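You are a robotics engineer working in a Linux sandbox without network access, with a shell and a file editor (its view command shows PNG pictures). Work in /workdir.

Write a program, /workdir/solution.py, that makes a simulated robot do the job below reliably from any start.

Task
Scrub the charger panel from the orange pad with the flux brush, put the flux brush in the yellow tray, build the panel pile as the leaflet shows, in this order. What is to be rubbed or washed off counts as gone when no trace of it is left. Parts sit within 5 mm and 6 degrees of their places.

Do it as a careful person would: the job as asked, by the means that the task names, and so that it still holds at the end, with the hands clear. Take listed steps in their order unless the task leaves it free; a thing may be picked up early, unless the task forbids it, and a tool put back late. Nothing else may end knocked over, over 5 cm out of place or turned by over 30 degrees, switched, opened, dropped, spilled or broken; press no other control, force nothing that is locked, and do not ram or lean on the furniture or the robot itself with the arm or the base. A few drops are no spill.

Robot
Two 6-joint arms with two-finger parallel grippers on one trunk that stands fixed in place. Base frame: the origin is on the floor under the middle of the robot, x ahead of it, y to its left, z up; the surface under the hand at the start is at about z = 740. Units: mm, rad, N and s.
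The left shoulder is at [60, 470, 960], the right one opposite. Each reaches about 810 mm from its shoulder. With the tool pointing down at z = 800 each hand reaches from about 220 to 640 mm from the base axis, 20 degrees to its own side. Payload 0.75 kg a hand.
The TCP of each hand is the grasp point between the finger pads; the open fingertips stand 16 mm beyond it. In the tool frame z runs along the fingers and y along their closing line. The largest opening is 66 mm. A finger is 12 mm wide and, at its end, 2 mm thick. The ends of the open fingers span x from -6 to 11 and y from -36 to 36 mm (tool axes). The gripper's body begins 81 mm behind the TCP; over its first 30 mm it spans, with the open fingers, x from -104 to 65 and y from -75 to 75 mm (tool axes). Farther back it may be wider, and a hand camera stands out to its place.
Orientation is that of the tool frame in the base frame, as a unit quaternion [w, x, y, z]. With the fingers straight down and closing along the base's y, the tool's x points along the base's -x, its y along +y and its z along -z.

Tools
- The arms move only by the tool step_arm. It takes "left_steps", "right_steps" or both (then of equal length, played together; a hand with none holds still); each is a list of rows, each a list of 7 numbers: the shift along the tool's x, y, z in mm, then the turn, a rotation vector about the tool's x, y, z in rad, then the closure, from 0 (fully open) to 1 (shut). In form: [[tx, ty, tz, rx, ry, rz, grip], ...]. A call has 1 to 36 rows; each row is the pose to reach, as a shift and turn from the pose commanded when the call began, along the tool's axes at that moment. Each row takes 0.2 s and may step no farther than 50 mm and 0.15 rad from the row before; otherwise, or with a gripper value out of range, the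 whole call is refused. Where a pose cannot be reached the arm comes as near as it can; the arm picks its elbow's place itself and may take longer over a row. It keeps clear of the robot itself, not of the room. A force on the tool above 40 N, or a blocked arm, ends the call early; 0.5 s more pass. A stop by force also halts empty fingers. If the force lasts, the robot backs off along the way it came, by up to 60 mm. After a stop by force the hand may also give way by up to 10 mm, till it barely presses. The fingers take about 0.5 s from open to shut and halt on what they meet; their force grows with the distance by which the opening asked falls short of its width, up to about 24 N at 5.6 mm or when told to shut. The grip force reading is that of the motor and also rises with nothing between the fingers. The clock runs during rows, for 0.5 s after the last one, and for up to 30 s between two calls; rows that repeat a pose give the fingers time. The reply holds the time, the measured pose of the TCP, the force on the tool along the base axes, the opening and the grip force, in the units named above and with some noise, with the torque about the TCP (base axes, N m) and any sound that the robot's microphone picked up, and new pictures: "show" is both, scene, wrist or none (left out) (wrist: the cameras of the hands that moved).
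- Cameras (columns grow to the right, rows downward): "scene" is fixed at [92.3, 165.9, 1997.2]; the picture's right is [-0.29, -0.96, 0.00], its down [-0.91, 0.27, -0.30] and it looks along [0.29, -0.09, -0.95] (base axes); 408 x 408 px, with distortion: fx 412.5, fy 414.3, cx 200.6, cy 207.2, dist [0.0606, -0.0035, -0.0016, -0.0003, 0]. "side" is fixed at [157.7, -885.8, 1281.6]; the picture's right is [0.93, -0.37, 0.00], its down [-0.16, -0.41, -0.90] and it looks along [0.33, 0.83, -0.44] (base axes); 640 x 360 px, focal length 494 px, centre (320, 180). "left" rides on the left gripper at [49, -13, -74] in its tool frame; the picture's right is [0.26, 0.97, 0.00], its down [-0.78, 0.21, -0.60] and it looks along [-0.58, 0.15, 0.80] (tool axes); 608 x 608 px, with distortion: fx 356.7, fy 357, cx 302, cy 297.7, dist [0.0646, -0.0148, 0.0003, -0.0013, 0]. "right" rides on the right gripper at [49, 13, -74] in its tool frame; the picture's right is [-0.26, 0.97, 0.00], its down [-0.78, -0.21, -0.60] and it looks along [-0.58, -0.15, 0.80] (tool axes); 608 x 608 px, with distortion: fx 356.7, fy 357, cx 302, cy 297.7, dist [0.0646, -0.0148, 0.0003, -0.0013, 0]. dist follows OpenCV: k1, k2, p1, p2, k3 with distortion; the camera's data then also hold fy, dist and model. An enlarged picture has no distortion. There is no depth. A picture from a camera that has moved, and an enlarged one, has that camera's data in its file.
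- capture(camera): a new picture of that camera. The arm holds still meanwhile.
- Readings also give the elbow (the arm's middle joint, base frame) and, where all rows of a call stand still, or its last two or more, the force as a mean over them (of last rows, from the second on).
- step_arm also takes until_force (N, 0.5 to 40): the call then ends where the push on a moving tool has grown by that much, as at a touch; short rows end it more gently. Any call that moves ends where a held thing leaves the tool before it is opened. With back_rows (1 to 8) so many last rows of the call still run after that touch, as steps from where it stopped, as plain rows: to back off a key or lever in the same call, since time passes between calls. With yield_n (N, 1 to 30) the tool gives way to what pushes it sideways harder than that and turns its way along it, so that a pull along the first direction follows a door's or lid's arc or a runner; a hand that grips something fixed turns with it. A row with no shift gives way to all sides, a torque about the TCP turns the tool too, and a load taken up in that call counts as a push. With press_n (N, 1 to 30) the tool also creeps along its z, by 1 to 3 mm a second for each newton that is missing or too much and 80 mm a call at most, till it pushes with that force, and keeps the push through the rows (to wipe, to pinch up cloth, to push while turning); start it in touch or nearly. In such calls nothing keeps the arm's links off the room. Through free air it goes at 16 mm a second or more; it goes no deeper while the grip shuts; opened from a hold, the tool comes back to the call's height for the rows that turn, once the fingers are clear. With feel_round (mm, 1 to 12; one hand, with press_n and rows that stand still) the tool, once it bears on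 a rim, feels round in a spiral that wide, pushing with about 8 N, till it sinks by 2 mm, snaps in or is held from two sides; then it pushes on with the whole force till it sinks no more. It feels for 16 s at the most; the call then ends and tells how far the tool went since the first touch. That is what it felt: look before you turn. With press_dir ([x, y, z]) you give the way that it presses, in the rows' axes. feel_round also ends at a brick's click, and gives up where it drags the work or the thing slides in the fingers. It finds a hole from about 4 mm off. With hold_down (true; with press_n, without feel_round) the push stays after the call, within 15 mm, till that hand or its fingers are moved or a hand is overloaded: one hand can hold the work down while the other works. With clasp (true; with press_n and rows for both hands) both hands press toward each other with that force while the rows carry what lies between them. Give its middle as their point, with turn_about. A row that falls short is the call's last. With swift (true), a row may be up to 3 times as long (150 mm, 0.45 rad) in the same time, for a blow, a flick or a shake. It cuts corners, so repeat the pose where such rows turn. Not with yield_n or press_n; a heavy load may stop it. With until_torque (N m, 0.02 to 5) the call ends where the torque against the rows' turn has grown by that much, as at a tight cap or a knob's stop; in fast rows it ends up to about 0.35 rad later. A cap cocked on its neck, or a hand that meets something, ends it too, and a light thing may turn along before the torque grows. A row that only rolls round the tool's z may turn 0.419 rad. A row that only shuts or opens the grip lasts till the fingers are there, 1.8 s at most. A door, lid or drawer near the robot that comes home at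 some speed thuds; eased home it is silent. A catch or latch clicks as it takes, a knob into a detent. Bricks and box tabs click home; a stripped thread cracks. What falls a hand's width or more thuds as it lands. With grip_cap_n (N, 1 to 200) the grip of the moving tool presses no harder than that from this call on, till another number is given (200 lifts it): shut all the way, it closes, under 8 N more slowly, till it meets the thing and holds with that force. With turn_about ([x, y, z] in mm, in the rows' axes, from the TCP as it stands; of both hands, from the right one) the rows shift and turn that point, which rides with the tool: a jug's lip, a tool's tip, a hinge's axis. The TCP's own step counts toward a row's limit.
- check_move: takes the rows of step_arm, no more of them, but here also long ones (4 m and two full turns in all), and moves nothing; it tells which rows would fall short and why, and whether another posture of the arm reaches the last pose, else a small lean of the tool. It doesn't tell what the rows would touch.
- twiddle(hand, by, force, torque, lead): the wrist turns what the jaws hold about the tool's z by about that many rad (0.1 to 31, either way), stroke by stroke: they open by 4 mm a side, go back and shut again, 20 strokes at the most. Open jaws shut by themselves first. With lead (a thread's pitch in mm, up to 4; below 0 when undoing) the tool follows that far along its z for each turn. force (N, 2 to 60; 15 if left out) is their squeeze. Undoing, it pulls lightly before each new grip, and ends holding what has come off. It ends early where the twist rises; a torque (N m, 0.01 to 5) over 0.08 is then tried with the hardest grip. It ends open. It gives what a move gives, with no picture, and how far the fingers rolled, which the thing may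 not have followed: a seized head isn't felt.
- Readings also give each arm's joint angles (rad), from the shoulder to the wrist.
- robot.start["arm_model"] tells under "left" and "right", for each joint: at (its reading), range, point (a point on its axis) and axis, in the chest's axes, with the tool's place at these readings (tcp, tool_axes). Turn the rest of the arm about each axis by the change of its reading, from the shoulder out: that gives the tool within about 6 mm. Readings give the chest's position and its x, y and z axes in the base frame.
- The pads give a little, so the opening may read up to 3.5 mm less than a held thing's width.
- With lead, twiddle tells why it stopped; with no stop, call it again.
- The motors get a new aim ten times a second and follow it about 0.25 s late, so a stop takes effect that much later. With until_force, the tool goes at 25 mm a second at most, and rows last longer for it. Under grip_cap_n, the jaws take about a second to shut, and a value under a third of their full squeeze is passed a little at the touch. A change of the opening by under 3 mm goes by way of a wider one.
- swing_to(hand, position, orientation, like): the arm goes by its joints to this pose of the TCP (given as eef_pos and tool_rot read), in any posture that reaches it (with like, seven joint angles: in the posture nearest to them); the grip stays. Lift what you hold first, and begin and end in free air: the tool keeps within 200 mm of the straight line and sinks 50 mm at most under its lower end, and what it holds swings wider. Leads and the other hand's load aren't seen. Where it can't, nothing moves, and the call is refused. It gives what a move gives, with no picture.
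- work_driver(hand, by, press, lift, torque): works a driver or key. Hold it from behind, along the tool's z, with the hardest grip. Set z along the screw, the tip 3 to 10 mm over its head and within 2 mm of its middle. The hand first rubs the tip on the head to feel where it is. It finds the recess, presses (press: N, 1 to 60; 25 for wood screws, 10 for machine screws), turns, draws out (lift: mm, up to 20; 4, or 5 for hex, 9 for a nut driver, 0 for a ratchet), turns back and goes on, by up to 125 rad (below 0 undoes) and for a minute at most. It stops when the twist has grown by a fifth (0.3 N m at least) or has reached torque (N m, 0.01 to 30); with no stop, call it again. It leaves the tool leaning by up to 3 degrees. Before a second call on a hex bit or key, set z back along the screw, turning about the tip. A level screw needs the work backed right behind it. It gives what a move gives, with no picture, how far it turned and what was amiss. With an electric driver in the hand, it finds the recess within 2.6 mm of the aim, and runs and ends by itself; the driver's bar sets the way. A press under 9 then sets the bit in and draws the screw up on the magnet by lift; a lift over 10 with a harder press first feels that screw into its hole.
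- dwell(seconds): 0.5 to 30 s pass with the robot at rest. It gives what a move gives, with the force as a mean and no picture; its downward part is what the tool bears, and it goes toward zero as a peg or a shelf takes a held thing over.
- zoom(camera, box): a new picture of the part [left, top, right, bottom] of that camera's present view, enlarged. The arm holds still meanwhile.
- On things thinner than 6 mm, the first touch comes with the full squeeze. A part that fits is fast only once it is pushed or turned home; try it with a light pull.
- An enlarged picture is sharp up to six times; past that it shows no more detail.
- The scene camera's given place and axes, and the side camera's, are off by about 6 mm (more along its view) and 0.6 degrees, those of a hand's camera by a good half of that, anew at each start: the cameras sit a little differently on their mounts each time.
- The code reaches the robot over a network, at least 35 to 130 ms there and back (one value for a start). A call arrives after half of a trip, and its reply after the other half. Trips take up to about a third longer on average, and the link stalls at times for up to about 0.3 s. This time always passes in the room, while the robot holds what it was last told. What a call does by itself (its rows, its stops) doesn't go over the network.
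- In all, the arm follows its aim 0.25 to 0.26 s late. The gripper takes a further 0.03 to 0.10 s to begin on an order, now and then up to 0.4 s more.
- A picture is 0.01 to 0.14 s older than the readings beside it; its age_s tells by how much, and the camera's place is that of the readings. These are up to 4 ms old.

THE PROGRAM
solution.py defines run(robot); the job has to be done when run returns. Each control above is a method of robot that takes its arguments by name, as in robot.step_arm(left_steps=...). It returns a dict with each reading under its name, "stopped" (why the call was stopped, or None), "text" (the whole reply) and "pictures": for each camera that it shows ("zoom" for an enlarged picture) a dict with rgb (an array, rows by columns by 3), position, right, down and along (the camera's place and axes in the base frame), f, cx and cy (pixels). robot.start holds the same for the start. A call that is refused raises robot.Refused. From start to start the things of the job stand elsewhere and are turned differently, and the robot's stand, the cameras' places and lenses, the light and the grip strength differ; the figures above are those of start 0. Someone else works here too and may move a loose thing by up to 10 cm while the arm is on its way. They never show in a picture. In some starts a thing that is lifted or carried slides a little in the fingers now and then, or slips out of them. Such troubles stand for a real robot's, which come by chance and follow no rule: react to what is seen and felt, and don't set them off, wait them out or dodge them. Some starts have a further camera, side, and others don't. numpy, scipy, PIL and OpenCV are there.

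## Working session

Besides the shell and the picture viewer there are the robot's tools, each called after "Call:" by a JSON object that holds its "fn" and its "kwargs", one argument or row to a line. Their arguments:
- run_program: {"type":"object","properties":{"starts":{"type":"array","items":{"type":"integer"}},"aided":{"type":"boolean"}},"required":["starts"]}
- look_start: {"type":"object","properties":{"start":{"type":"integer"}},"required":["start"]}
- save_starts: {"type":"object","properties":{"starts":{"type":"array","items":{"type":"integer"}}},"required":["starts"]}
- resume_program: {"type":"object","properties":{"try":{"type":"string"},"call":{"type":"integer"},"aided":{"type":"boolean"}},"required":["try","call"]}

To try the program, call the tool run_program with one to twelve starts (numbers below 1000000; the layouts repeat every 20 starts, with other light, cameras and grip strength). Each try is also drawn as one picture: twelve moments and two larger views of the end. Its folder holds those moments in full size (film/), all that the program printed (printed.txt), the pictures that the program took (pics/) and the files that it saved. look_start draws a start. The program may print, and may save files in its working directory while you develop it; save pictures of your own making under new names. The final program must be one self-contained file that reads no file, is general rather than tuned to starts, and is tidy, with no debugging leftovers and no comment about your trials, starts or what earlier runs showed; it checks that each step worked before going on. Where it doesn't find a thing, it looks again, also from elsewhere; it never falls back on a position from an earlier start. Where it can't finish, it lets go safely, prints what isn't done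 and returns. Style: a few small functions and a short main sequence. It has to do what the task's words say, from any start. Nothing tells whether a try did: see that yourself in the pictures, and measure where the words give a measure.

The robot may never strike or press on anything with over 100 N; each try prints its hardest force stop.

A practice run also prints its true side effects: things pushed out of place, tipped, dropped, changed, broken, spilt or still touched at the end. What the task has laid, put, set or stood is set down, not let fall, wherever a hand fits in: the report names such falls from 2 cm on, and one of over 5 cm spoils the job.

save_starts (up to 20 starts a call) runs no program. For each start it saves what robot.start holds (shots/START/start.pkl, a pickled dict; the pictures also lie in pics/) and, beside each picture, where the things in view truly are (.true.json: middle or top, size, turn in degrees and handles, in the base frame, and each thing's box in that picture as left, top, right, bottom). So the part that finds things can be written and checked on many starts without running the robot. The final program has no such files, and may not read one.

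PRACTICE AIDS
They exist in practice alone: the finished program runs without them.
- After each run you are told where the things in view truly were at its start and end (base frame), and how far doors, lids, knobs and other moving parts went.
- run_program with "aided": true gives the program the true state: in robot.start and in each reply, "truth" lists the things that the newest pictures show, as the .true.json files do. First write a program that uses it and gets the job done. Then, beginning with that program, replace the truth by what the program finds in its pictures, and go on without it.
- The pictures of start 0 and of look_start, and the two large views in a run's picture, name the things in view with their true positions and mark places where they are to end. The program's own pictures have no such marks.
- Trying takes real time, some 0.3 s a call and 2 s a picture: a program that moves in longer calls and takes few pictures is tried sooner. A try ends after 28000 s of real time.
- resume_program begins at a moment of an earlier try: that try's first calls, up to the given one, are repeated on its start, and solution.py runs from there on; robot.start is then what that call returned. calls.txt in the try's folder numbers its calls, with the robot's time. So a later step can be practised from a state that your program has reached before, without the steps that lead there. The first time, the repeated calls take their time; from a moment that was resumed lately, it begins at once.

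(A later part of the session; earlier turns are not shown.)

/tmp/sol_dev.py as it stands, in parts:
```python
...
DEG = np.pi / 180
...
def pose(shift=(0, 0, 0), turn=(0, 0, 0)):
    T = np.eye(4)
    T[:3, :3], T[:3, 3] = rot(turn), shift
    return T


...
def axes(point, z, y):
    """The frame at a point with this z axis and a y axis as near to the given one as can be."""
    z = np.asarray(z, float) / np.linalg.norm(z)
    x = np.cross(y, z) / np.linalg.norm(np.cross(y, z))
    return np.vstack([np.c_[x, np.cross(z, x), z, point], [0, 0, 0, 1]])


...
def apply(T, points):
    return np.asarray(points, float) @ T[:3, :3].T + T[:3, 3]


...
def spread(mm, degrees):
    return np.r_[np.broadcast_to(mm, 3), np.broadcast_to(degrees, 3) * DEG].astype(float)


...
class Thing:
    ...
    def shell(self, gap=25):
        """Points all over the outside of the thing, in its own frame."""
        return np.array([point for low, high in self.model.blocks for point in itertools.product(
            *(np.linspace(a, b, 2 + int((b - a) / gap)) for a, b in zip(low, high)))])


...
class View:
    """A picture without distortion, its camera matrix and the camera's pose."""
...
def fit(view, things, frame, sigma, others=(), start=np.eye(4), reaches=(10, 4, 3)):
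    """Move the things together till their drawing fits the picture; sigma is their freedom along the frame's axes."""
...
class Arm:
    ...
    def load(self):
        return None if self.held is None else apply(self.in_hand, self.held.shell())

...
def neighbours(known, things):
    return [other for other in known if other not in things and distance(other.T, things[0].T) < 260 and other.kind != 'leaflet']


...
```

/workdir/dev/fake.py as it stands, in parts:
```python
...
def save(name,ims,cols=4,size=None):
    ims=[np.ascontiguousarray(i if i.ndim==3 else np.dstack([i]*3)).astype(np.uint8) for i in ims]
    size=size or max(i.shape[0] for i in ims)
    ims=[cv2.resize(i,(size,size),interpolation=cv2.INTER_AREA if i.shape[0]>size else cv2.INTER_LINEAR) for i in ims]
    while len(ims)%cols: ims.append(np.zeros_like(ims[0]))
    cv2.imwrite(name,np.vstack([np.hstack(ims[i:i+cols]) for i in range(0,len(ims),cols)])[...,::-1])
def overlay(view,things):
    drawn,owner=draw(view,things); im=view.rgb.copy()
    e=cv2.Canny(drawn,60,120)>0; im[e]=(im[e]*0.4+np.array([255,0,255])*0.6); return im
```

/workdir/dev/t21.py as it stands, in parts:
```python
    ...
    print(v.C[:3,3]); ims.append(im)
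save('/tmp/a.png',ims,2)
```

```bash
cd /workdir; cat src/h_brush* src/j_main* dev/debug.py
```

```text
# ---------------------------------------------------------------- the brush

PATCHES = (-42, 0, 42)
BRISTLES = np.array([57, -31.8, 0])


def head_holds():
    """Holds on the head of the brush from its back, the tool leaning away from the handle."""
    for lean, side in itertools.product(np.array([20, 32, 45]) * DEG, (1, -1)):
        z = rot(-UP * lean) @ (0, -1, 0)
        tips = np.array([60, -11.7, 0]) + z * 8.5 * (1 - 0.35 * np.sin(lean)) / np.cos(lean)
        yield Hold(axes(tips, z, UP * side) @ pose((-2.5, 0, -16)), 34, (7, 17), lean * 5)


def meeting(cell, brush, grips):
    """The pose in the air at which both arms have most room to come to the brush, each with its (arm, hold)."""
    def space(T):
        least = np.inf
        for arm, hold in grips:
            least = min(least, room(arm, [backed(T @ hold.G, way) for way in (0, 70)], blocks) if least > 0 else least)
        if least < 0:
            return least
        a, b = (arm.balls(inverse(arm.hand, T @ hold.G))[0] for arm, hold in grips)
        apart = np.linalg.norm(a[:, None, :3] - b[:, :3], axis=-1) - a[:, None, 3] - b[:, 3]
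        return min(least, apart[-12:].min() / 4, apart[:, -12:].min() / 4)

    blocks = cell.blocks(without=[brush])
    best = max((flat(x, y, yaw * DEG, 900) @ pose(turn=(roll * DEG, 0, 0)) @ pose((-30, 0, 0)) for x in (320, 380, 440)
                for y in (-70, 0, 70) for yaw in range(0, 360, 20) for roll in (30, 45, 60, 120, 135, 150)), key=space)
    if space(best) < 8:
        raise Trouble('the hands cannot meet')
    SAY('brush meeting', twist(best), space(best))
    return best


def by_head(hold):
    return abs(hold.G[2, 1]) > 0.9


def hand_over(cell, giver, hold):
    """Pass the brush to the other hand, which takes it in this hold. The hand at its neck sees it from the side."""
    brush, taker = giver.held, cell.other(giver)
    giver.travel(meeting(cell, brush, [(giver, giver.hold), (taker, hold)]) @ inv(giver.in_hand), within=4)
    taker.travel(backed(brush.T @ hold.G, 70), opening=hold.opening)
    for way in (45, 25):
        check_hold(cell, giver)
        measure_held(cell, giver, cell.hand_view(giver if by_head(hold) else taker, brush), backed(giver.tool, -10), IN_HAND)
        T = brush.T @ hold.G
        taker.glide(backed(T, way), within=way / 12)
    taker.glide(T, pace=0.2, within=1.5)
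    NOTE('brush met', taker, T)
    SNAP(cell, taker)
    grasp(taker, brush, hold)
    taker.in_hand, taker.came_from, giver.held = inv(hold.G), giver.came_from, None
    giver.grip(giver.width + 16)
    giver.glide(backed(giver.tool, 70), pace=0.25)
    giver.park()
    check_hold(cell, taker)
    return taker


def by_the_neck(cell, arm):
    """The arm that holds the brush so that it can be laid down, after handing it back if need be."""
    return hand_over(cell, arm, cell.other(arm).hold) if by_head(arm.hold) else arm


def brushing(panel, spots, G, heading, roll):
    """Tool poses that stand the brush on spots of the panel, drawn in from its edges as far as the bristles reach out."""
    along = np.abs(panel.T[:2, :2].T @ [np.cos(heading), np.sin(heading)])
    spots = np.subtract(spots, (0, 4)) * (1 - along ** 2 * [0.35, 0.55]) + (0, 4)
    standing = pose(turn=(np.pi / 2 + roll, 0, 0)) @ pose(-BRISTLES)
    return [flat(*apply(panel.T, (*spot, 0))[:2], heading, panel.T[2, 3]) @ standing @ G for spot in spots]


def best_brushing(cell, arm, panel, holds):
    """The hold, and the heading and roll of the brush, that leave the arm most room all over the panel, after their cost."""
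    brush, best = cell.one('brush'), (np.inf, None, 0, 0)
    blocks, body = cell.blocks(arm, [brush, panel]), brush.shell()[brush.shell()[:, 1] > -20]
    spots = [(x, y) for x in np.linspace(-64, 64, 5) for y in (-26, 4, 33)]
    for roll, hold, heading in itertools.product(np.array([0, 10, -10]) * DEG, holds, np.arange(0, 360, 10) * DEG):
        poses, cost = brushing(panel, spots, hold.G, heading, roll), hold.cost + abs(roll) * 50
        gap = room(arm, poses + [raised(poses[7], 30)], blocks, opening=12, load=apply(inv(hold.G), body)) if cost < best[0] else 0
        cost += 2 * max(16 - gap, 0)
        best = (cost, hold, heading, roll) if gap > 5 and cost < best[0] else best
    return best


def tray_places(cell, up):
    """The two ways round in which the brush can lie in the middle of the tray."""
    return [cell.one('tray').T @ flat(0, 0, turn * DEG, TRAY) @ RESTING['brush'][not up] for turn in (90, -90)]


def tray_costs(cell):
    brush = cell.one('brush')
    return np.min([hold_costs(cell, brush, T) for T in tray_places(cell, brush.T[2, 2] > 0)], axis=0)


def take_brush(cell, target):
    """Take the brush in the hold that suits the target's costs, after laying it elsewhere if that helps."""
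    brush = cell.one('brush')
    cost = best_hold(cell, brush, hold_costs(cell, brush, brush.T) + target)[0]
    if cost > target.min() + 25 and (plan := plan_hop(cell, brush, target)) and plan[0] + 10 < cost:
        SAY('brush hop', cost, plan[0], plan[1].hand, twist(plan[3]))
        move(cell, brush, *plan[1:])
    cost, arm, hold = best_hold(cell, brush, hold_costs(cell, brush, brush.T) + target)
    if cost == np.inf:
        raise Trouble('no way to take the brush')
    SAY('brush', cost, arm.hand, hold.cost)
    take(cell, arm, brush, hold)
    return arm


def touch(arm, T):
    """Lower the bristles till they hold the hand back; how far below T to aim for a light pressure."""
    arm.glide(raised(T, 10), pace=0.3, within=1.5)
    for depth in range(-1, 14, 2):
        arm.glide(raised(T, -depth), pace=0.12)
        NOTE(f'touch {depth}', arm, raised(T, -depth))
        if arm.tool[2, 3] - T[2, 3] + depth > 2.7:
            return T[2, 3] - arm.tool[2, 3] + 3
    raise Trouble('the bristles do not reach the panel')


def scrub_patches(cell, arm, panel, patches, depth):
    """Rub each patch to and fro, across the panel and along it. Pressing at least as deep as before
    sets the brush straight if it has turned in the fingers; returns that depth."""
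    cost, _, *stance = best_brushing(cell, arm, panel, [arm.hold])
    if cost == np.inf:
        raise Trouble('no way to bring the brush to the panel')
    SAY('patch', patches, cost, np.array(stance) / DEG)
    across = [(-18, -26), (-18, 33), (0, 33), (0, -26), (18, -26), (18, 33)]
    along = [(22, 28), (-22, 28), (-22, 12), (22, 12), (22, -4), (-22, -4), (-22, -20), (22, -20)]
    for middle in patches:
        centre, *corners = brushing(panel, np.add([(0, 4)] + (across + along) * 2 + [(0, 4)], (middle, 0)), arm.hold.G, *stance)
        arm.travel(raised(centre, 30))
        check_below(cell, arm, panel.T[:3, 3], ['panel'])
        check_hold(cell, arm)
        depth = max(touch(arm, centre), depth - 0.3)
        SNAP(cell, arm)
        arm.glide(raised(centre, -depth), *[raised(T, -depth) for T in corners], pace=0.35)
        NOTE('scrubbed', arm, raised(centre, -depth))
        arm.glide(raised(centre, 30))
    arm.park()
    check_hold(cell, arm)
    return depth


def dirty_patches(cell, panel, limit):
    """Where one of the panel's four like boards is browner than the cleanest of them. The pad shows through slots and edges."""
    view = cell.close_up([panel])
    if not follow_up(cell, [panel], view=view):
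        raise Trouble('the panel is not where it was')
    along = np.arange(-79.75, 80, 0.5)
    boards = view.colours(apply(panel.T, grid(along, np.arange(-31.75, 38, 0.5), 0))).reshape(4, 80, -1, 3)
    plain = (boards[..., 1].min(0) > 0.6 * np.median(boards[..., 1])) & (boards.max((0, 3)) < 250)
    plain[:5] = plain[-5:] = plain[:34, 121:] = False
    smooth = np.array([cv2.GaussianBlur(board * plain[..., None], (0, 0), 5) for board in boards]) + 3
    tints = smooth[..., :2] / smooth[..., 2:]
    haze = (((tints - tints.min(0)) * [1, 3]).min(-1) * (cv2.GaussianBlur(np.float32(plain), (0, 0), 5) > 0.4)).reshape(len(along), -1)[:, 4:-6]
    SAY('haze', np.array([haze[np.abs(along - middle) < 28].max() for middle in PATCHES]) * 100)
    return [middle for middle in PATCHES if haze[np.abs(along - middle) < 28].max() > limit]


def scrub(cell):
    """One hand picks the brush up and passes it to the other, which can hold it upright. That hand scrubs
    till no flux is seen, and then once more all over for what is too faint to see."""
    pad = cell.one('pad')
    panel = min([p for p in cell.all('panel') if p.T[2, 2] < 0], key=lambda p: distance(p.T, pad.T))
    plans = [best_brushing(cell, cell.other(giver), panel, head_holds()) for giver in cell.arms]
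    over_head = [np.inf if hold.G[0, 2] < -0.15 else 0 for hold in holds(cell.one('brush'))]
    giver = take_brush(cell, np.minimum(tray_costs(cell), 40) + [[plan[0]] for plan in plans] + over_head)
    arm, dirty, depth = hand_over(cell, giver, plans[cell.arms.index(giver)][1]), PATCHES, -np.inf
    for limit in (0.045, 0.06, 0.075):
        depth = scrub_patches(cell, arm, panel, dirty, depth)
        dirty = dirty_patches(cell, panel, limit)
        if not dirty:
            return scrub_patches(cell, arm, panel, PATCHES[::-1], depth)
    raise Trouble('flux is left on the panel')


def put_brush_away(cell):
    brush, tray = cell.one('brush'), cell.one('tray')
    for _ in range(3):
        if not cell.busy_arm() and in_tray(brush, tray):
            return
        arm = by_the_neck(cell, cell.busy_arm()) if cell.busy_arm() else take_brush(cell, tray_costs(cell))
        blocks, G = cell.blocks(arm, [brush]), arm.hold.G
        places = [T for T in tray_places(cell, G[2, 2] < 0) if room(arm, [raised(T @ G, 35), T @ G], blocks, opening=20, skip=3) > 3]
        goal = (places + [arm.came_from])[0]
        carry(cell, arm, goal)
        set_down(cell, arm, goal, 2.5)
        arm.park()
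        view = cell.close_up([tray, brush])
        if not (follow_up(cell, [tray], view=view) and follow_up(cell, [brush], view=view)):
            raise Trouble('the brush does not lie where it was put')
    raise Trouble('the brush does not lie in the tray')


def in_tray(brush, tray):
    return np.all(np.abs(apply(inv(tray.T) @ brush.T, brush.model.marks)) < (49, 117, 26))


# ---------------------------------------------------------------- the job

def prepare(cell):
    for arm in cell.arms:
        stow(arm)
    calibrate(cell, survey(cell))


def last_look(cell):
    refresh(cell)
    put_brush_away(cell)


def forget(arm):
    """What has slipped out of the fingers is first looked for where it was taken."""
    if arm.held:
        arm.held.T, arm.held = arm.came_from, None


def withdraw(cell, arm):
    """Take the hand out of its work and out of the picture, with whatever it still holds well."""
    if np.abs(arm.q - PARKED).max() < 0.15:
        return
    if holding(arm):
        way = [raised(arm.tool, height) for height in (60, 30)]
    else:
        forget(arm)
        arm.grip(min(WIDE, max(arm.opening, arm.reading('grip_width') + 8)))
        way = [backed(arm.tool, length) for length in (35, 20)]
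    for T in [T for T in way if inverse(arm.hand, T, SLACK) is not None][:1]:
        arm.glide(T, pace=0.2)
    arm.park()


def put_down(cell, arm):
    """Set what the hand holds back where it came from; lay a pinched plate flat in the next best place."""
    if isinstance(arm.hold, Hold):
        arm = by_the_neck(cell, arm) if arm.held.kind == 'brush' else arm
        carry(cell, arm, arm.came_from)
        return set_down(cell, arm, arm.came_from)
    is_panel, blocks = arm.held.kind == 'panel', cell.blocks(arm, [arm.held])
    for goal in free_spots(cell, arm.held) if is_panel else sheet_goals(next_place(cell)[1]):
        cost, tilt, steep = best_laying(cell, arm, arm.hold, goal, blocks, (30 if is_panel else 22) * DEG)
        if cost < np.inf:
            return lay(cell, arm, arm.hold, goal, tilt, steep)
    raise Trouble(f'no place to lay the {arm.held.kind} down')


def recover(cell):
    """Look at everything anew, and end with empty hands out of the way."""
    for arm in sorted(cell.arms, key=holding):
        withdraw(cell, arm)
    try:
        if cell.calibrated:
            refresh(cell)
    finally:
        for arm in cell.arms:
            if holding(arm):
                put_down(cell, arm)
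            forget(arm)
        for arm in cell.arms:
            arm.park()


def persist(cell, step, tries=5):
    """Do a step, and begin it again after a trouble; tells whether it got done."""
    for attempt in range(tries + 1):
        try:
            if attempt:
                recover(cell)
            if attempt < tries:
                step(cell)
                return True
        except Trouble as trouble:
            print(f'Trouble: {trouble}.')
    return False


def run(robot):
    cell = Cell(robot)
    steps = [(prepare, 'finding the things'), (scrub, 'scrubbing the panel'), (put_brush_away, 'putting the brush in the tray')]
    for layer, sheet in (('lowest', 'first separator'), ('middle', 'second separator'), ('top', 'cover')):
        steps += [(add_panels, f'laying the {layer} panels'), (add_sheet, f'laying the {sheet}')]
    steps.append((last_look, 'checking that all has stayed in its place'))
    for number, (step, _) in enumerate(steps):
        STEP(cell, number)
        if not persist(cell, step):
            return print('Not done:', '; '.join(name for _, name in steps[number:]))
    print('The panel is scrubbed, the brush lies in the tray and the pile is built.')


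import pickle, time, traceback
np.set_printoptions(precision=2, suppress=True, linewidth=170)
def truth_errors(cell, truth):
    names={'panel':'charger panel','carrier':'panel carrier','brush':'flux brush','tray':'yellow tray','pad':'orange pad','holder':'sheet holder','separator':'separator sheet','cover':'cardboard cover','leaflet':'leaflet'}
    out=[]
    for t in cell.things:
        c=[u for u in truth if u['name']==names[t.kind] and 'centre' in u]
        if c:
            u=min(c,key=lambda u:np.linalg.norm(u['centre'][:2]-t.T[:2,3]))
            out.append(f"{t.kind[:4]} {np.round(t.T[:2,3]-u['centre'][:2],1)} {(yaw_of(t.T)/DEG-u['yaw']+180)%360-180:.1f}")
    print('; '.join(out))
def save_state(cell,name='state.pkl'):
    pickle.dump(dict(things=[(t.kind,t.T) for t in cell.things],pile=[cell.things.index(t) for t in cell.pile],
        plain={k:getattr(cell,k) for k in ('furniture','area','calibrated','scene','scene_error')},
        arms=[dict({k:getattr(a,k) for k in ('errors','mount','sent','bias','band','heading','opening','in_hand','width','came_from')},
                   held=cell.things.index(a.held) if a.held else None,hold=a.hold and (type(a.hold).__name__,vars(a.hold))) for a in cell.arms],
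        reply={k:v for k,v in cell.reply.items() if k!='pictures'}),open(name,'wb'))
def load_state(robot,path):
    s=pickle.load(open(path,'rb'))
    robot.start.setdefault('pictures',{})
    for k in ('scene','left','right'): robot.start['pictures'].setdefault(k,s['plain']['scene'])
    for k,v in s['reply'].items(): robot.start.setdefault(k,v)
    cell=Cell(robot); cell.things=[Thing(*t) for t in s['things']]; cell.pile=[cell.things[i] for i in s['pile']]
    for k,v in s['plain'].items(): setattr(cell,k,v)
    for a,d in zip(cell.arms,s['arms']):
        for k,v in d.items(): setattr(a,k,v)
        if a.held is not None: a.held=cell.things[a.held]
        a.hold=globals()[a.hold[0]](**a.hold[1]) if a.hold and a.held else None
    return cell
SHOT=[0]
def overlay(view,things):
    drawn,owner=draw(view,things); im=view.rgb.copy()
    e=cv2.Canny(drawn,60,120)>0; im[e]=(im[e]*0.4+np.array([255,0,255])*0.6); return im
def DEBUG(view,thing,found,cell):
    SHOT[0]+=1
    T=found.D@thing.T; d=np.r_[T[:3,3]-thing.T[:3,3],twist(found.D)[3:]/DEG]
    print(f'look {SHOT[0]} {thing.kind} {found.good}/{found.visible}',d.round(1))
    cv2.imwrite(f'look{SHOT[0]:03d}.jpg',overlay(view,moved([thing],found.D))[...,::-1])
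    pickle.dump((view.rgb,view.K,view.C,view.hidden,thing.kind,thing.T,[(t.kind,t.T) for t in cell.things if t is not thing]),open(f'look{SHOT[0]:03d}.pkl','wb'))
def NOTE(text,arm,T):
    print(text,f't={arm.cell.reply["time"]:.0f}','off',np.r_[arm.tool[:3,3]-T[:3,3],twist(arm.tool@inv(T))[3:]/DEG].round(1),'F',arm.reading('force'))
def TRUTH(reply,*names):
    for t in reply.get('truth',[]):
        if 'centre' in t and any(n in t['name'] for n in names): print('   true',t['name'],t['centre'],t['yaw'],t['tilt'],t['foot_top_z'])
def LOG(arm,q,off):
    print('  err',((arm.q-q)*1000).round(1),'cmd-read',((arm.sent-arm.read_joints()+sag(arm.q))*1000).round(1),'head',arm.heading.astype(int),np.linalg.norm(off[:3]).round(1))
def SNAP(cell,arm):
    SHOT[0]+=1
    r=cell.call('capture',camera=arm.hand); cv2.imwrite(f'look{SHOT[0]:03d}.jpg',r['pictures'][arm.hand]['rgb'][...,::-1]); print('snap',SHOT[0])
LAST={}
_call=Cell.call
def _spy(cell,name,**k):
    r=_call(cell,name,**k); LAST['n']=LAST.get('n',0)+1
    if 'time' in r and name!='zoom':
        h='left' if 'left_steps' in k or k.get('hand',k.get('camera'))=='left' else 'right'
        extra=[l for l in r.get('text','').split('\n') if not l.startswith(('left_','right_','time','chest','left joints','right joints'))]
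        open('log.txt','a').write(f"{r['time']} {name} {h} n={len(k.get(h+'_steps',[]))} pos={r[h+'_eef_pos']} q={r[h+'_joint angles']} F={r[h+'_force']} w={r[h+'_grip_width']} {extra}\n")
    if 'truth' in r: LAST['truth']=r['truth']
    if r.get('sound') or 'thud' in r.get('text','') : print('SOUND',r.get('sound'),r['text'][-200:])
    return r
Cell.call=_spy
def TRUE(cell):
    ts=[t for t in LAST.get('truth',[]) if 'centre' in t]
    c=[t for t in ts if t['name']=='panel carrier']
    if not c: return
    C=flat(*c[0]['centre'][:2],c[0]['yaw']*DEG)
    print('   TRUE carrier',c[0]['centre'],c[0]['yaw'],[(t['name'][:4],apply(inv(C),t['centre']).round(1).tolist(),round(t['yaw']-c[0]['yaw'],1),t['tilt']) for t in ts if t is not c[0] and np.linalg.norm(np.subtract(t['centre'],c[0]['centre'])[:2])<130])
def SAY(*a): print(*a)
def STEP(cell,number):
    print(f'===== step {number} t={cell.reply["time"]} calls={LAST.get("n",0)} cpu={time.process_time():.0f} wall={time.strftime("%H:%M:%S")}'); save_state(cell,f'state{number}.pkl')
```

```bash
cd /workdir; cat dev/brief.sh dev/world.py dev/ed.py; grep -n "Trouble\|not found\|step \|SOUND\|Not done" runs/043_start56/printed.txt | head -60; sed -n '/step 7/,$p' runs/043_start56/printed.txt | head -120
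```

```text
#!/bin/sh
# brief.sh RUN: the main lines of a try
grep -E "^(=====|Trouble|Not done|The panel|haze|off |brush|patch|turn|next|SOUND|left Pinch|right Pinch|Traceback|[A-Za-z]*Error)" /workdir/runs/$1/printed.txt | sed 's/np.float64//g; s/np.int64//g; s/99999999*/9/g; s/00000000*[0-9]*//g; s/  */ /g' | cut -c1-${2:-130}
import sys, json, glob
sys.path.insert(0,'/workdir/dev')
from fake import *
class Still:
    class Refused(Exception): pass
    def __init__(s,n):
        s.start=pickle.load(open(f'/workdir/shots/{n}/start.pkl','rb'))
def set_q(cell,arm,q):
    cell.reply[f'{arm.hand}_joint angles']=np.insert(q-arm.errors[:6],2,0); arm.sent=q
def world(n):
    r=Still(n); cell=Cell(r); cell.reply=dict(r.start)
    for a in cell.arms: set_q(cell,a,PARKED)
    seen=[]
    for f in glob.glob(f'/workdir/shots/{n}/pics/*.true.json'):
        for t in json.load(open(f))['things']:
            if 'centre' in t and not any(u['name']==t['name'] and u['centre']==t['centre'] for u in seen): seen.append(t)
    def T(t,z=BENCH): return flat(*t['centre'][:2],t['yaw']*DEG,z)
    for t in seen:
        nm=t['name']
        if nm=='charger panel': cell.things.append(Thing('panel',T(t) if t['tilt']<90 else T(t)@raised(PARTS_DOWN,PAD)))
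        if nm=='panel carrier': cell.things.append(Thing('carrier',T(t)))
        if nm=='flux brush': cell.things.append(Thing('brush',T(t)@ON_ITS_SIDE))
        if nm=='yellow tray': cell.things.append(Thing('tray',T(t)))
        if nm=='orange pad': cell.things.append(Thing('pad',T(t)))
        if nm=='leaflet': cell.things.append(Thing('leaflet',T(t)@LEANING))
        if nm=='cardboard cover': cell.things+=place(RACK,flat(*t['centre'][:2],(t['yaw']-90)*DEG)@pose((40,0,0)))
    if not cell.all('pad'):
        p=[t for t in cell.all('panel') if t.T[2,2]<0][0]; cell.things.append(Thing('pad',flat(*p.T[:2,3],yaw_of(p.T))))
    middle=np.mean([t.T[:2,3] for t in cell.all('panel','carrier')],axis=0)
    if not cell.all('tray'): cell.things.append(Thing('tray',flat(middle[0]+60,middle[1]-470,-90*DEG)))
    if not cell.all('leaflet'): cell.things.append(Thing('leaflet',flat(middle[0]+275,middle[1]-60,-90*DEG)@LEANING))
    cell.scene_view=lambda points: View.of(cell.scene,camera_pose(cell.scene))
    find_furniture(cell)
    cell.area = cv2.convexHull(np.float32(np.vstack([apply(t.T, t.shell())[:, :2] for t in cell.but(cell.all('leaflet'))])))
    return cell
if __name__=='__main__':
    for n in range(20):
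        c=world(n)
        print(n,' '.join(f"{t.kind[:2]}{'v' if t.kind=='panel' and t.T[2,2]<0 else ''}({t.T[0,3]:.0f},{t.T[1,3]:.0f},{yaw_of(t.T)/DEG:.0f})" for k in ('carrier','panel','brush','holder') for t in c.all(k)))
import os
os.chdir('/workdir/src')
F={k[0]:k for k in os.listdir('.') if k.endswith('.py')}
def sub(k, old, new):
    path=F.get(k,k); s=open(path).read(); assert s.count(old)==1, (path, old, s.count(old)); open(path,'w').write(s.replace(old,new))
def cut(k, start, end, new):
    path=F.get(k,k); s=open(path).read(); i=s.index(start); j=s.index(end,i+1) if end else len(s); open(path,'w').write(s[:i]+new+s[j:])
1:===== step 0 t=0.0 calls=0 cpu=1 wall=00:05:27
15:===== step 1 t=134.5 calls=47 cpu=50 wall=00:08:36
65:===== step 2 t=328.3 calls=143 cpu=57 wall=00:13:09
78:===== step 3 t=376.1 calls=169 cpu=59 wall=00:14:11
117:===== step 4 t=480.1 calls=236 cpu=69 wall=00:16:17
135:===== step 5 t=528.3 calls=266 cpu=71 wall=00:17:11
174:===== step 6 t=642.1 calls=335 cpu=81 wall=00:19:40
191:===== step 7 t=687.5 calls=359 cpu=83 wall=00:20:55
240:Trouble: the left arm stopped: stopped in row 13 (left hand): the held thing left the tool; the commanded pose is now the measured one.
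258:The panel was not found again.
262:Trouble: the panel is not where it was.
280:The panel was not found again.
284:Trouble: the panel is not where it was.
302:The panel was not found again.
306:Trouble: the panel is not where it was.
324:The panel was not found again.
328:Trouble: the panel is not where it was.
346:The panel was not found again.
347:Not done: laying the top panels; laying the cover; checking that all has stayed in its place
===== step 7 t=687.5 calls=359 cpu=83 wall=00:20:55
next move [460.7 261.  740.   -0.    0.   -1.6] ['left', 10, '']
look 88 panel 70/71 [-0.5 -0.  -0.6 -0.  -0.1  0.2]
look 89 panel 39/39 [-0.   0.1  0.6 -0.   0.  -0.1]
landed t=702 off [ 0.4  0.3  1.4 -0.4 -0.2  0.4] F [-2.5, 1.0, 4.6]
   then t=702 off [ 0.4  0.3  1.4 -0.4 -0.2  0.4] F [-2.5, 1.0, 4.6]
width 22.9
look 90 panel 34/34 [ 0.3  1.4 -0.5 -0.1 -0.4 -0.2]
look 91 carrier 17/17 [ 0.1 -0.1  0.  -0.  -0.   0. ]
look 92 panel 33/34 [ 0.1  0.5 -1.8  4.2 -0.1  0.1]
look 93 panel 17/17 [ 0.9 -0.3 -0.   0.  -0.  -0. ]
look 94 panel 24/24 [-0.9  0.8 -0.   0.  -0.   0.1]
over goal t=735 off [ 0.4 -0.9  1.6 -0.1  0.1  0.2] F [13.6, -10.0, -6.6]
landed t=737 off [-0.8  0.4  0.   0.  -0.  -0. ] F [-6.8, 4.6, 3.3]
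   then t=737 off [-0.8  0.4  0.   0.  -0.  -0. ] F [-6.8, 4.6, 3.3]
look 95 carrier 26/26 [ 0. -0.  0. -0. -0.  0.]
off carrier [ 0. -0.  0.  0.  0.  0.]
look 96 panel 79/79 [-0.4  0.4 -0.   0.  -0.   0.1]
off panel [ 0.3  45.52 46.4  -0.    0.    0.11]
next turn_over [326.   53.5 762.6  -2.2  -2.2  -0. ] ['left', '', '', '', '', '']
turn left Pinch(point=(80, -32, 0.8), inward=(-1, 0, 0), span=160, sink=0, angle=0.0, side=1) 35.0 [326.41  53.62 745.     0.    -0.     1.59] 20.0 29.999999999999996
look 97 panel 51/51 [ 1.1 -3.5 -2.1 -0.3  0.2  0. ]
look 98 panel 38/39 [ 0.4  0.1  0.4 -0.1  0.1 -0.1]
under t=769 off [ 0.9  0.1 -1.3  0.   0.2  0.1] F [-5.0, 6.3, 9.6]
snap 99
risen t=773 off [-0.4  0.4 -2.2 -0.   0.6  0.2] F [-0.9, 0.9, -9.4]
snap 100
width 1.9
snap 101
look 102 pad 17/17 [ 0.8 -0.5 -0.   0.   0.  -2.2]
look 103 panel 74/77 [ 2.4 -3.5 -1.5  0.6 -0.4  0.9]
above t=788 off [ 0.1 -0.1  0.6  0.1 -0.2 -0. ] F [-2.2, 1.4, -8.7]
down t=790 off [ 0.8  0.  -0.5 -0.  -0.2  0.1] F [-6.7, 3.4, 5.1]
down t=791 off [ 0.8  0.2 -0.5  0.  -0.2  0.2] F [-6.7, 4.1, 7.7]
low t=794 off [ 0.4 -0.4  1.5 -0.3 -0.2 -0.1] F [-2.7, 1.7, -7.5]
snap 104
free t=795 off [ 1.5 -2.2  1.1 -0.3 -0.5  0.1] F [7.3, -4.1, -11.9]
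look 105 panel 73/79 [ 1.  -1.4 -0.   0.   0.  -0.6]
look 106 carrier 26/26 [-0. -0.  0. -0. -0. -0.]
off carrier [ 0. -0.  0. -0. -0.  0.]
look 107 panel 79/79 [-0.  0. -0.  0. -0.  0.]
off panel [ 0.29 45.52 46.4  -0.    0.    0.12]
next move [327.4  52.2 745.    0.   -0.    1.6] ['left', 6, '']
look 108 panel 63/68 [-1.  -0.4 -1.8  0.1  0.1  0.2]
look 109 panel 38/42 [ 0.5  0.2  0.5  0.2  0.4 -0. ]
landed t=824 off [-0.8  0.3  1.4 -0.1  0.1  0.1] F [-8.1, 10.8, 5.4]
   then t=824 off [-0.8  0.3  1.4 -0.1  0.1  0.1] F [-8.1, 10.8, 5.4]
width 22.8
look 110 panel 33/36 [ 0.7 -1.1  0.   0.1  0.   0.1]
Trouble: the left arm stopped: stopped in row 13 (left hand): the held thing left the tool; the commanded pose is now the measured one.
look 111 carrier 18/26 [ 0.2  0.   0.  -0.  -0.   0.1]
look 112 holder 44/46 [-0.7  0.3 -0.   0.  -0.  -1.1]
look 113 tray 28/28 [-0.   0.2 -0.   0.   0.   0. ]
look 114 pad 28/28 [ 0.5 -0.6 -0.   0.   0.  -2.3]
look 115 panel 14/79 [-0.6 -1.  -0.   0.   0.  -0.1]
look 116 panel 79/79 [ 0.2 -0.1  0.   0.  -0.  -0.4]
look 117 brush 35/44 [ 0.3 -0.4 -0.  -0.   0.   0.2]
look 118 panel 14/79 [0. 0. 0. 0. 0. 0.]
look 119 panel 24/73 [0. 0. 0. 0. 0. 0.]
look 120 panel 11/79 [0. 0. 0. 0. 0. 0.]
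look 121 panel 2/59 [0. 0. 0. 0. 0. 0.]
look 122 panel 6/59 [0. 0. 0. 0. 0. 0.]
look 123 panel 1/59 [0. 0. 0. 0. 0. 0.]
look 124 panel 1/45 [0. 0. 0. 0. 0. 0.]
look 125 panel 2/59 [0. 0. 0. 0. 0. 0.]
look 126 panel 7/59 [0. 0. 0. 0. 0. 0.]
look 127 panel 1/59 [0. 0. 0. 0. 0. 0.]
The panel was not found again.
next move [326.9  52.  743.6   0.    0.    1.6] ['left', 6, '']
look 128 panel 7/65 [ 0.6  1.7 -2.9  0.3 -0.4  0.1]
look 129 panel 11/76 [ 2.9  2.3 -1.1 -0.8  0.1  0.2]
Trouble: the panel is not where it was.
look 130 carrier 18/26 [-0.  0.  0. -0. -0. -0.]
look 131 holder 44/46 [ 0. -0. -0.  0. -0. -0.]
look 132 tray 28/28 [-0.  0. -0.  0.  0.  0.]
look 133 pad 28/28 [-0.  0. -0.  0.  0. -0.]
look 134 panel 14/79 [-0.2 -1.3 -0.   0.   0.  -0. ]
look 135 panel 79/79 [ 0. -0.  0. -0. -0. -0.]
look 136 brush 36/44 [-0.  0. -0. -0.  0.  0.]
look 137 panel 14/79 [0. 0. 0. 0. 0. 0.]
look 138 panel 24/73 [0. 0. 0. 0. 0. 0.]
look 139 panel 11/79 [0. 0. 0. 0. 0. 0.]
look 140 panel 2/59 [0. 0. 0. 0. 0. 0.]
look 141 panel 6/59 [0. 0. 0. 0. 0. 0.]
look 142 panel 1/59 [0. 0. 0. 0. 0. 0.]
look 143 panel 1/61 [0. 0. 0. 0. 0. 0.]
look 144 panel 2/59 [0. 0. 0. 0. 0. 0.]
look 145 panel 6/59 [0. 0. 0. 0. 0. 0.]
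look 146 panel 1/59 [0. 0. 0. 0. 0. 0.]
The panel was not found again.
next move [326.9  52.  743.6   0.    0.    1.6] ['left', 6, '']
look 147 panel 7/49 [-1.9 -0.5 -5.7 -0.  -0.5 -0.1]
look 148 panel 6/57 [ 0.4 -0.2 -3.9 -0.9 -0.1 -0.2]
Trouble: the panel is not where it was.
look 149 carrier 18/26 [-0.1 -0.1  0.  -0.  -0.   0. ]
look 150 holder 44/46 [ 0.  0. -0.  0. -0.  0.]
look 151 tray 28/28 [-0.  0. -0.  0.  0. -0.]
look 152 pad 28/28 [ 0.  0. -0.  0.  0.  0.]
look 153 panel 14/79 [-0.2  1.8 -0.  -0.   0.   0.1]
look 154 panel 79/79 [-0.  0.  0. -0. -0. -0.]
look 155 brush 36/44 [ 0.1 -0.  -0.  -0.   0.  -0.1]
look 156 panel 15/79 [0. 0. 0. 0. 0. 0.]
look 157 panel 25/72 [0. 0. 0. 0. 0. 0.]
look 158 panel 11/79 [0. 0. 0. 0. 0. 0.]
look 159 panel 2/59 [0. 0. 0. 0. 0. 0.]
look 160 panel 6/59 [0. 0. 0. 0. 0. 0.]
look 161 panel 1/59 [0. 0. 0. 0. 0. 0.]
look 162 panel 3/53 [0. 0. 0. 0. 0. 0.]
look 163 panel 2/59 [0. 0. 0. 0. 0. 0.]
look 164 panel 6/59 [0. 0. 0. 0. 0. 0.]
look 165 panel 1/59 [0. 0. 0. 0. 0. 0.]
The panel was not found again.
next move [326.9  52.  743.6   0.    0.    1.6] ['left', 6, '']
look 166 panel 8/57 [-1.   0.1 -5.   0.4 -0.8 -0.5]
look 167 panel 7/49 [-1.2  5.3 -5.9  0.6 -0.6 -1.1]
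Trouble: the panel is not where it was.
look 168 carrier 18/26 [-0.  0.  0. -0. -0. -0.]
look 169 holder 44/46 [ 0. -0. -0.  0. -0.  0.]
look 170 tray 27/27 [ 0.1 -0.2 -0.   0.   0.   0.2]
look 171 pad 28/28 [-0.1 -0.  -0.   0.   0.  -0. ]
```

View /workdir/runs/043_start56/look119.jpg

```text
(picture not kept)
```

```bash
cd /workdir; ls runs/043_start56 | grep -v look | head; ls runs/043_start56/film; awk '$0 ~ /83[0-9]\./' runs/043_start56/calls.txt | head -30; cat dev/fake.py | head -60
```

```text
calls.txt
film
film.png
log.txt
pics
printed.txt
solution.py
state0.pkl
state1.pkl
state2.pkl
00_0s.png
01_36s.png
02_69s.png
03_125s.png
04_190s.png
05_271s.png
06_341s.png
07_470s.png
08_647s.png
09_845s.png
10_938s.png
11_1052s.png
447 831.6 s step_arm
448 832.4 s swing_to
449 834.5 s step_arm
450 836.3 s step_arm
import pickle, sys, numpy as np, cv2, importlib.util, subprocess
subprocess.run('cd /workdir; cat src/[a-z]_*.py dev/debug.py > /tmp/sol_dev.py',shell=True)
sys.path.insert(0,'/tmp')
from sol_dev import *
import sol_dev as S
class Fake:
    class Refused(Exception): pass
    def __init__(s,n):
        d=pickle.load(open(f'/workdir/data/m{n}.pkl','rb')); s.d=d
        s.start=dict(d['start']); s.start.update(d['reply']); s.start['truth']=d['start']['truth']; s.n=0; s.shown=[]
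    def zoom(s,camera,box):
        s.n+=1
        sc=s.start['pictures']['scene']; k=408/(box[2]-box[0])
        K=np.array([[sc['f']*k,0,(sc['cx']-box[0])*k],[0,sc['f']*k,(sc['cy']-box[1])*k],[0,0,1]])
        out=None
        for t in [s.d['full']]+([t for _,t in s.d['tiles']] if k>1.3 else []):
            Kt=np.array([[t['f'],0,t['cx']],[0,t['f'],t['cy']],[0,0,1]]); H=K@np.linalg.inv(Kt)
            im=t['rgb']; r=t['f']/K[0,0]
            if r>1.2: im=cv2.GaussianBlur(im,(0,0),0.45*r)
            w=cv2.warpPerspective(im,H,(408,408),flags=cv2.INTER_CUBIC,borderMode=cv2.BORDER_REPLICATE)
            m=cv2.warpPerspective(np.ones((408,408),np.uint8),H,(408,408),flags=cv2.INTER_NEAREST)
            out=w if out is None else np.where(m[...,None]>0,w,out)
        s.shown.append(out)
        return dict(pictures=dict(zoom=dict(sc,rgb=out,f=K[0,0],fy=K[0,0],cx=K[0,2],cy=K[1,2],dist=[0]*5)))
def save(name,ims,cols=4,size=None):
    ims=[np.ascontiguousarray(i if i.ndim==3 else np.dstack([i]*3)).astype(np.uint8) for i in ims]
    size=size or max(i.shape[0] for i in ims)
    ims=[cv2.resize(i,(size,size),interpolation=cv2.INTER_AREA if i.shape[0]>size else cv2.INTER_LINEAR) for i in ims]
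    while len(ims)%cols: ims.append(np.zeros_like(ims[0]))
    cv2.imwrite(name,np.vstack([np.hstack(ims[i:i+cols]) for i in range(0,len(ims),cols)])[...,::-1])
def overlay(view,things):
    drawn,owner=draw(view,things); im=view.rgb.copy()
    e=cv2.Canny(drawn,60,120)>0; im[e]=(im[e]*0.4+np.array([255,0,255])*0.6); return im
```

```bash
cd /workdir; cat > dev/t26.py <<'EOF'
import sys,time; sys.path.insert(0,'/workdir/dev')
from fake import *
LEANS = np.array([(0, 0, 0), (1, 0, 0), (-1, 0, 0), (0, 0.7, 0), (0, -0.7, 0)])
FREE=spread((30,30,20),(20,20,15))
def sight_line(C, thing):
    return axes(thing.T[:3, 3], thing.T[:3, 3] - C[:3,3], (0, 1, 0))
def tumble(view, thing, others):
    for angle in (35, 15):
        guesses = [replace(thing, T=thing.T @ pose(turn=lean * angle * DEG) @ pose(turn=(0, 0, turn))) for lean in LEANS for turn in (0, np.pi)]
        fits = [(fit(view, [guess], sight_line(view.C, guess), FREE, others, reaches=(16, 8, 4)), guess) for guess in guesses]
        print([(f.good,f.visible) for f,_ in fits])
        found, guess = max(fits, key=lambda item: item[0].good)
        thing.T = found.D @ guess.T
        print(apply(thing.T,(0,0,8.8)),np.arccos(thing.T[2,2])/DEG,apply(thing.T,thing.shell())[:,2].min())
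    return found
ims=[]
for n in sys.argv[2:]:
    rgb,K,C,hidden,kind,T,others=pickle.load(open(f'runs/{sys.argv[1]}/look{n}.pkl','rb'))
    view=View(rgb,K,C,hidden); th=Thing(kind,T); others=[Thing(*o) for o in others]
    t=time.time(); f=tumble(view,th,neighbours(others,[th])); print(f.good,f.visible,time.time()-t)
    ims.append(overlay(view,[th]))
save('/tmp/a.png',ims,cols=min(3,len(ims)),size=600)
EOF
python dev/t26.py 043_start56 119 116 118
```

```text
[(75, 77), (35, 75), (27, 75), (22, 77), (75, 77), (18, 76), (41, 75), (33, 76), (26, 71), (18, 75)]
[413.94 -27.33 772.39] 37.063475165469775 739.3624593489443
[(76, 77), (17, 79), (75, 77), (22, 79), (75, 77), (21, 77), (76, 77), (19, 76), (75, 77), (23, 79)]
[413.8  -27.22 772.92] 37.07145127426098 739.9270744757583
76 77 6.8422956466674805
[(79, 79), (2, 39), (79, 79), (30, 79), (0, 0), (9, 79), (61, 61), (6, 79), (79, 79), (10, 79)]
[555.05  -8.79 794.21] 0.26929854726120006 785.0162622790705
[(79, 79), (13, 79), (79, 79), (16, 79), (79, 79), (23, 79), (79, 79), (6, 79), (79, 79), (22, 79)]
[555.03  -8.78 794.26] 0.2485153351511574 785.1086670235977
79 79 6.313273668289185
[(15, 72), (15, 69), (10, 59), (15, 79), (7, 79), (5, 79), (10, 76), (13, 79), (1, 36), (10, 58)]
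[326.81  64.21 748.69] 0.5437642829579664 739.0650165692558
[(3, 42), (3, 43), (5, 38), (7, 45), (4, 44), (11, 68), (4, 45), (2, 49), (3, 38), (15, 73)]
[323.79  65.37 747.62] 4.975901332147891 731.672902769759
15 73 5.736960172653198
```

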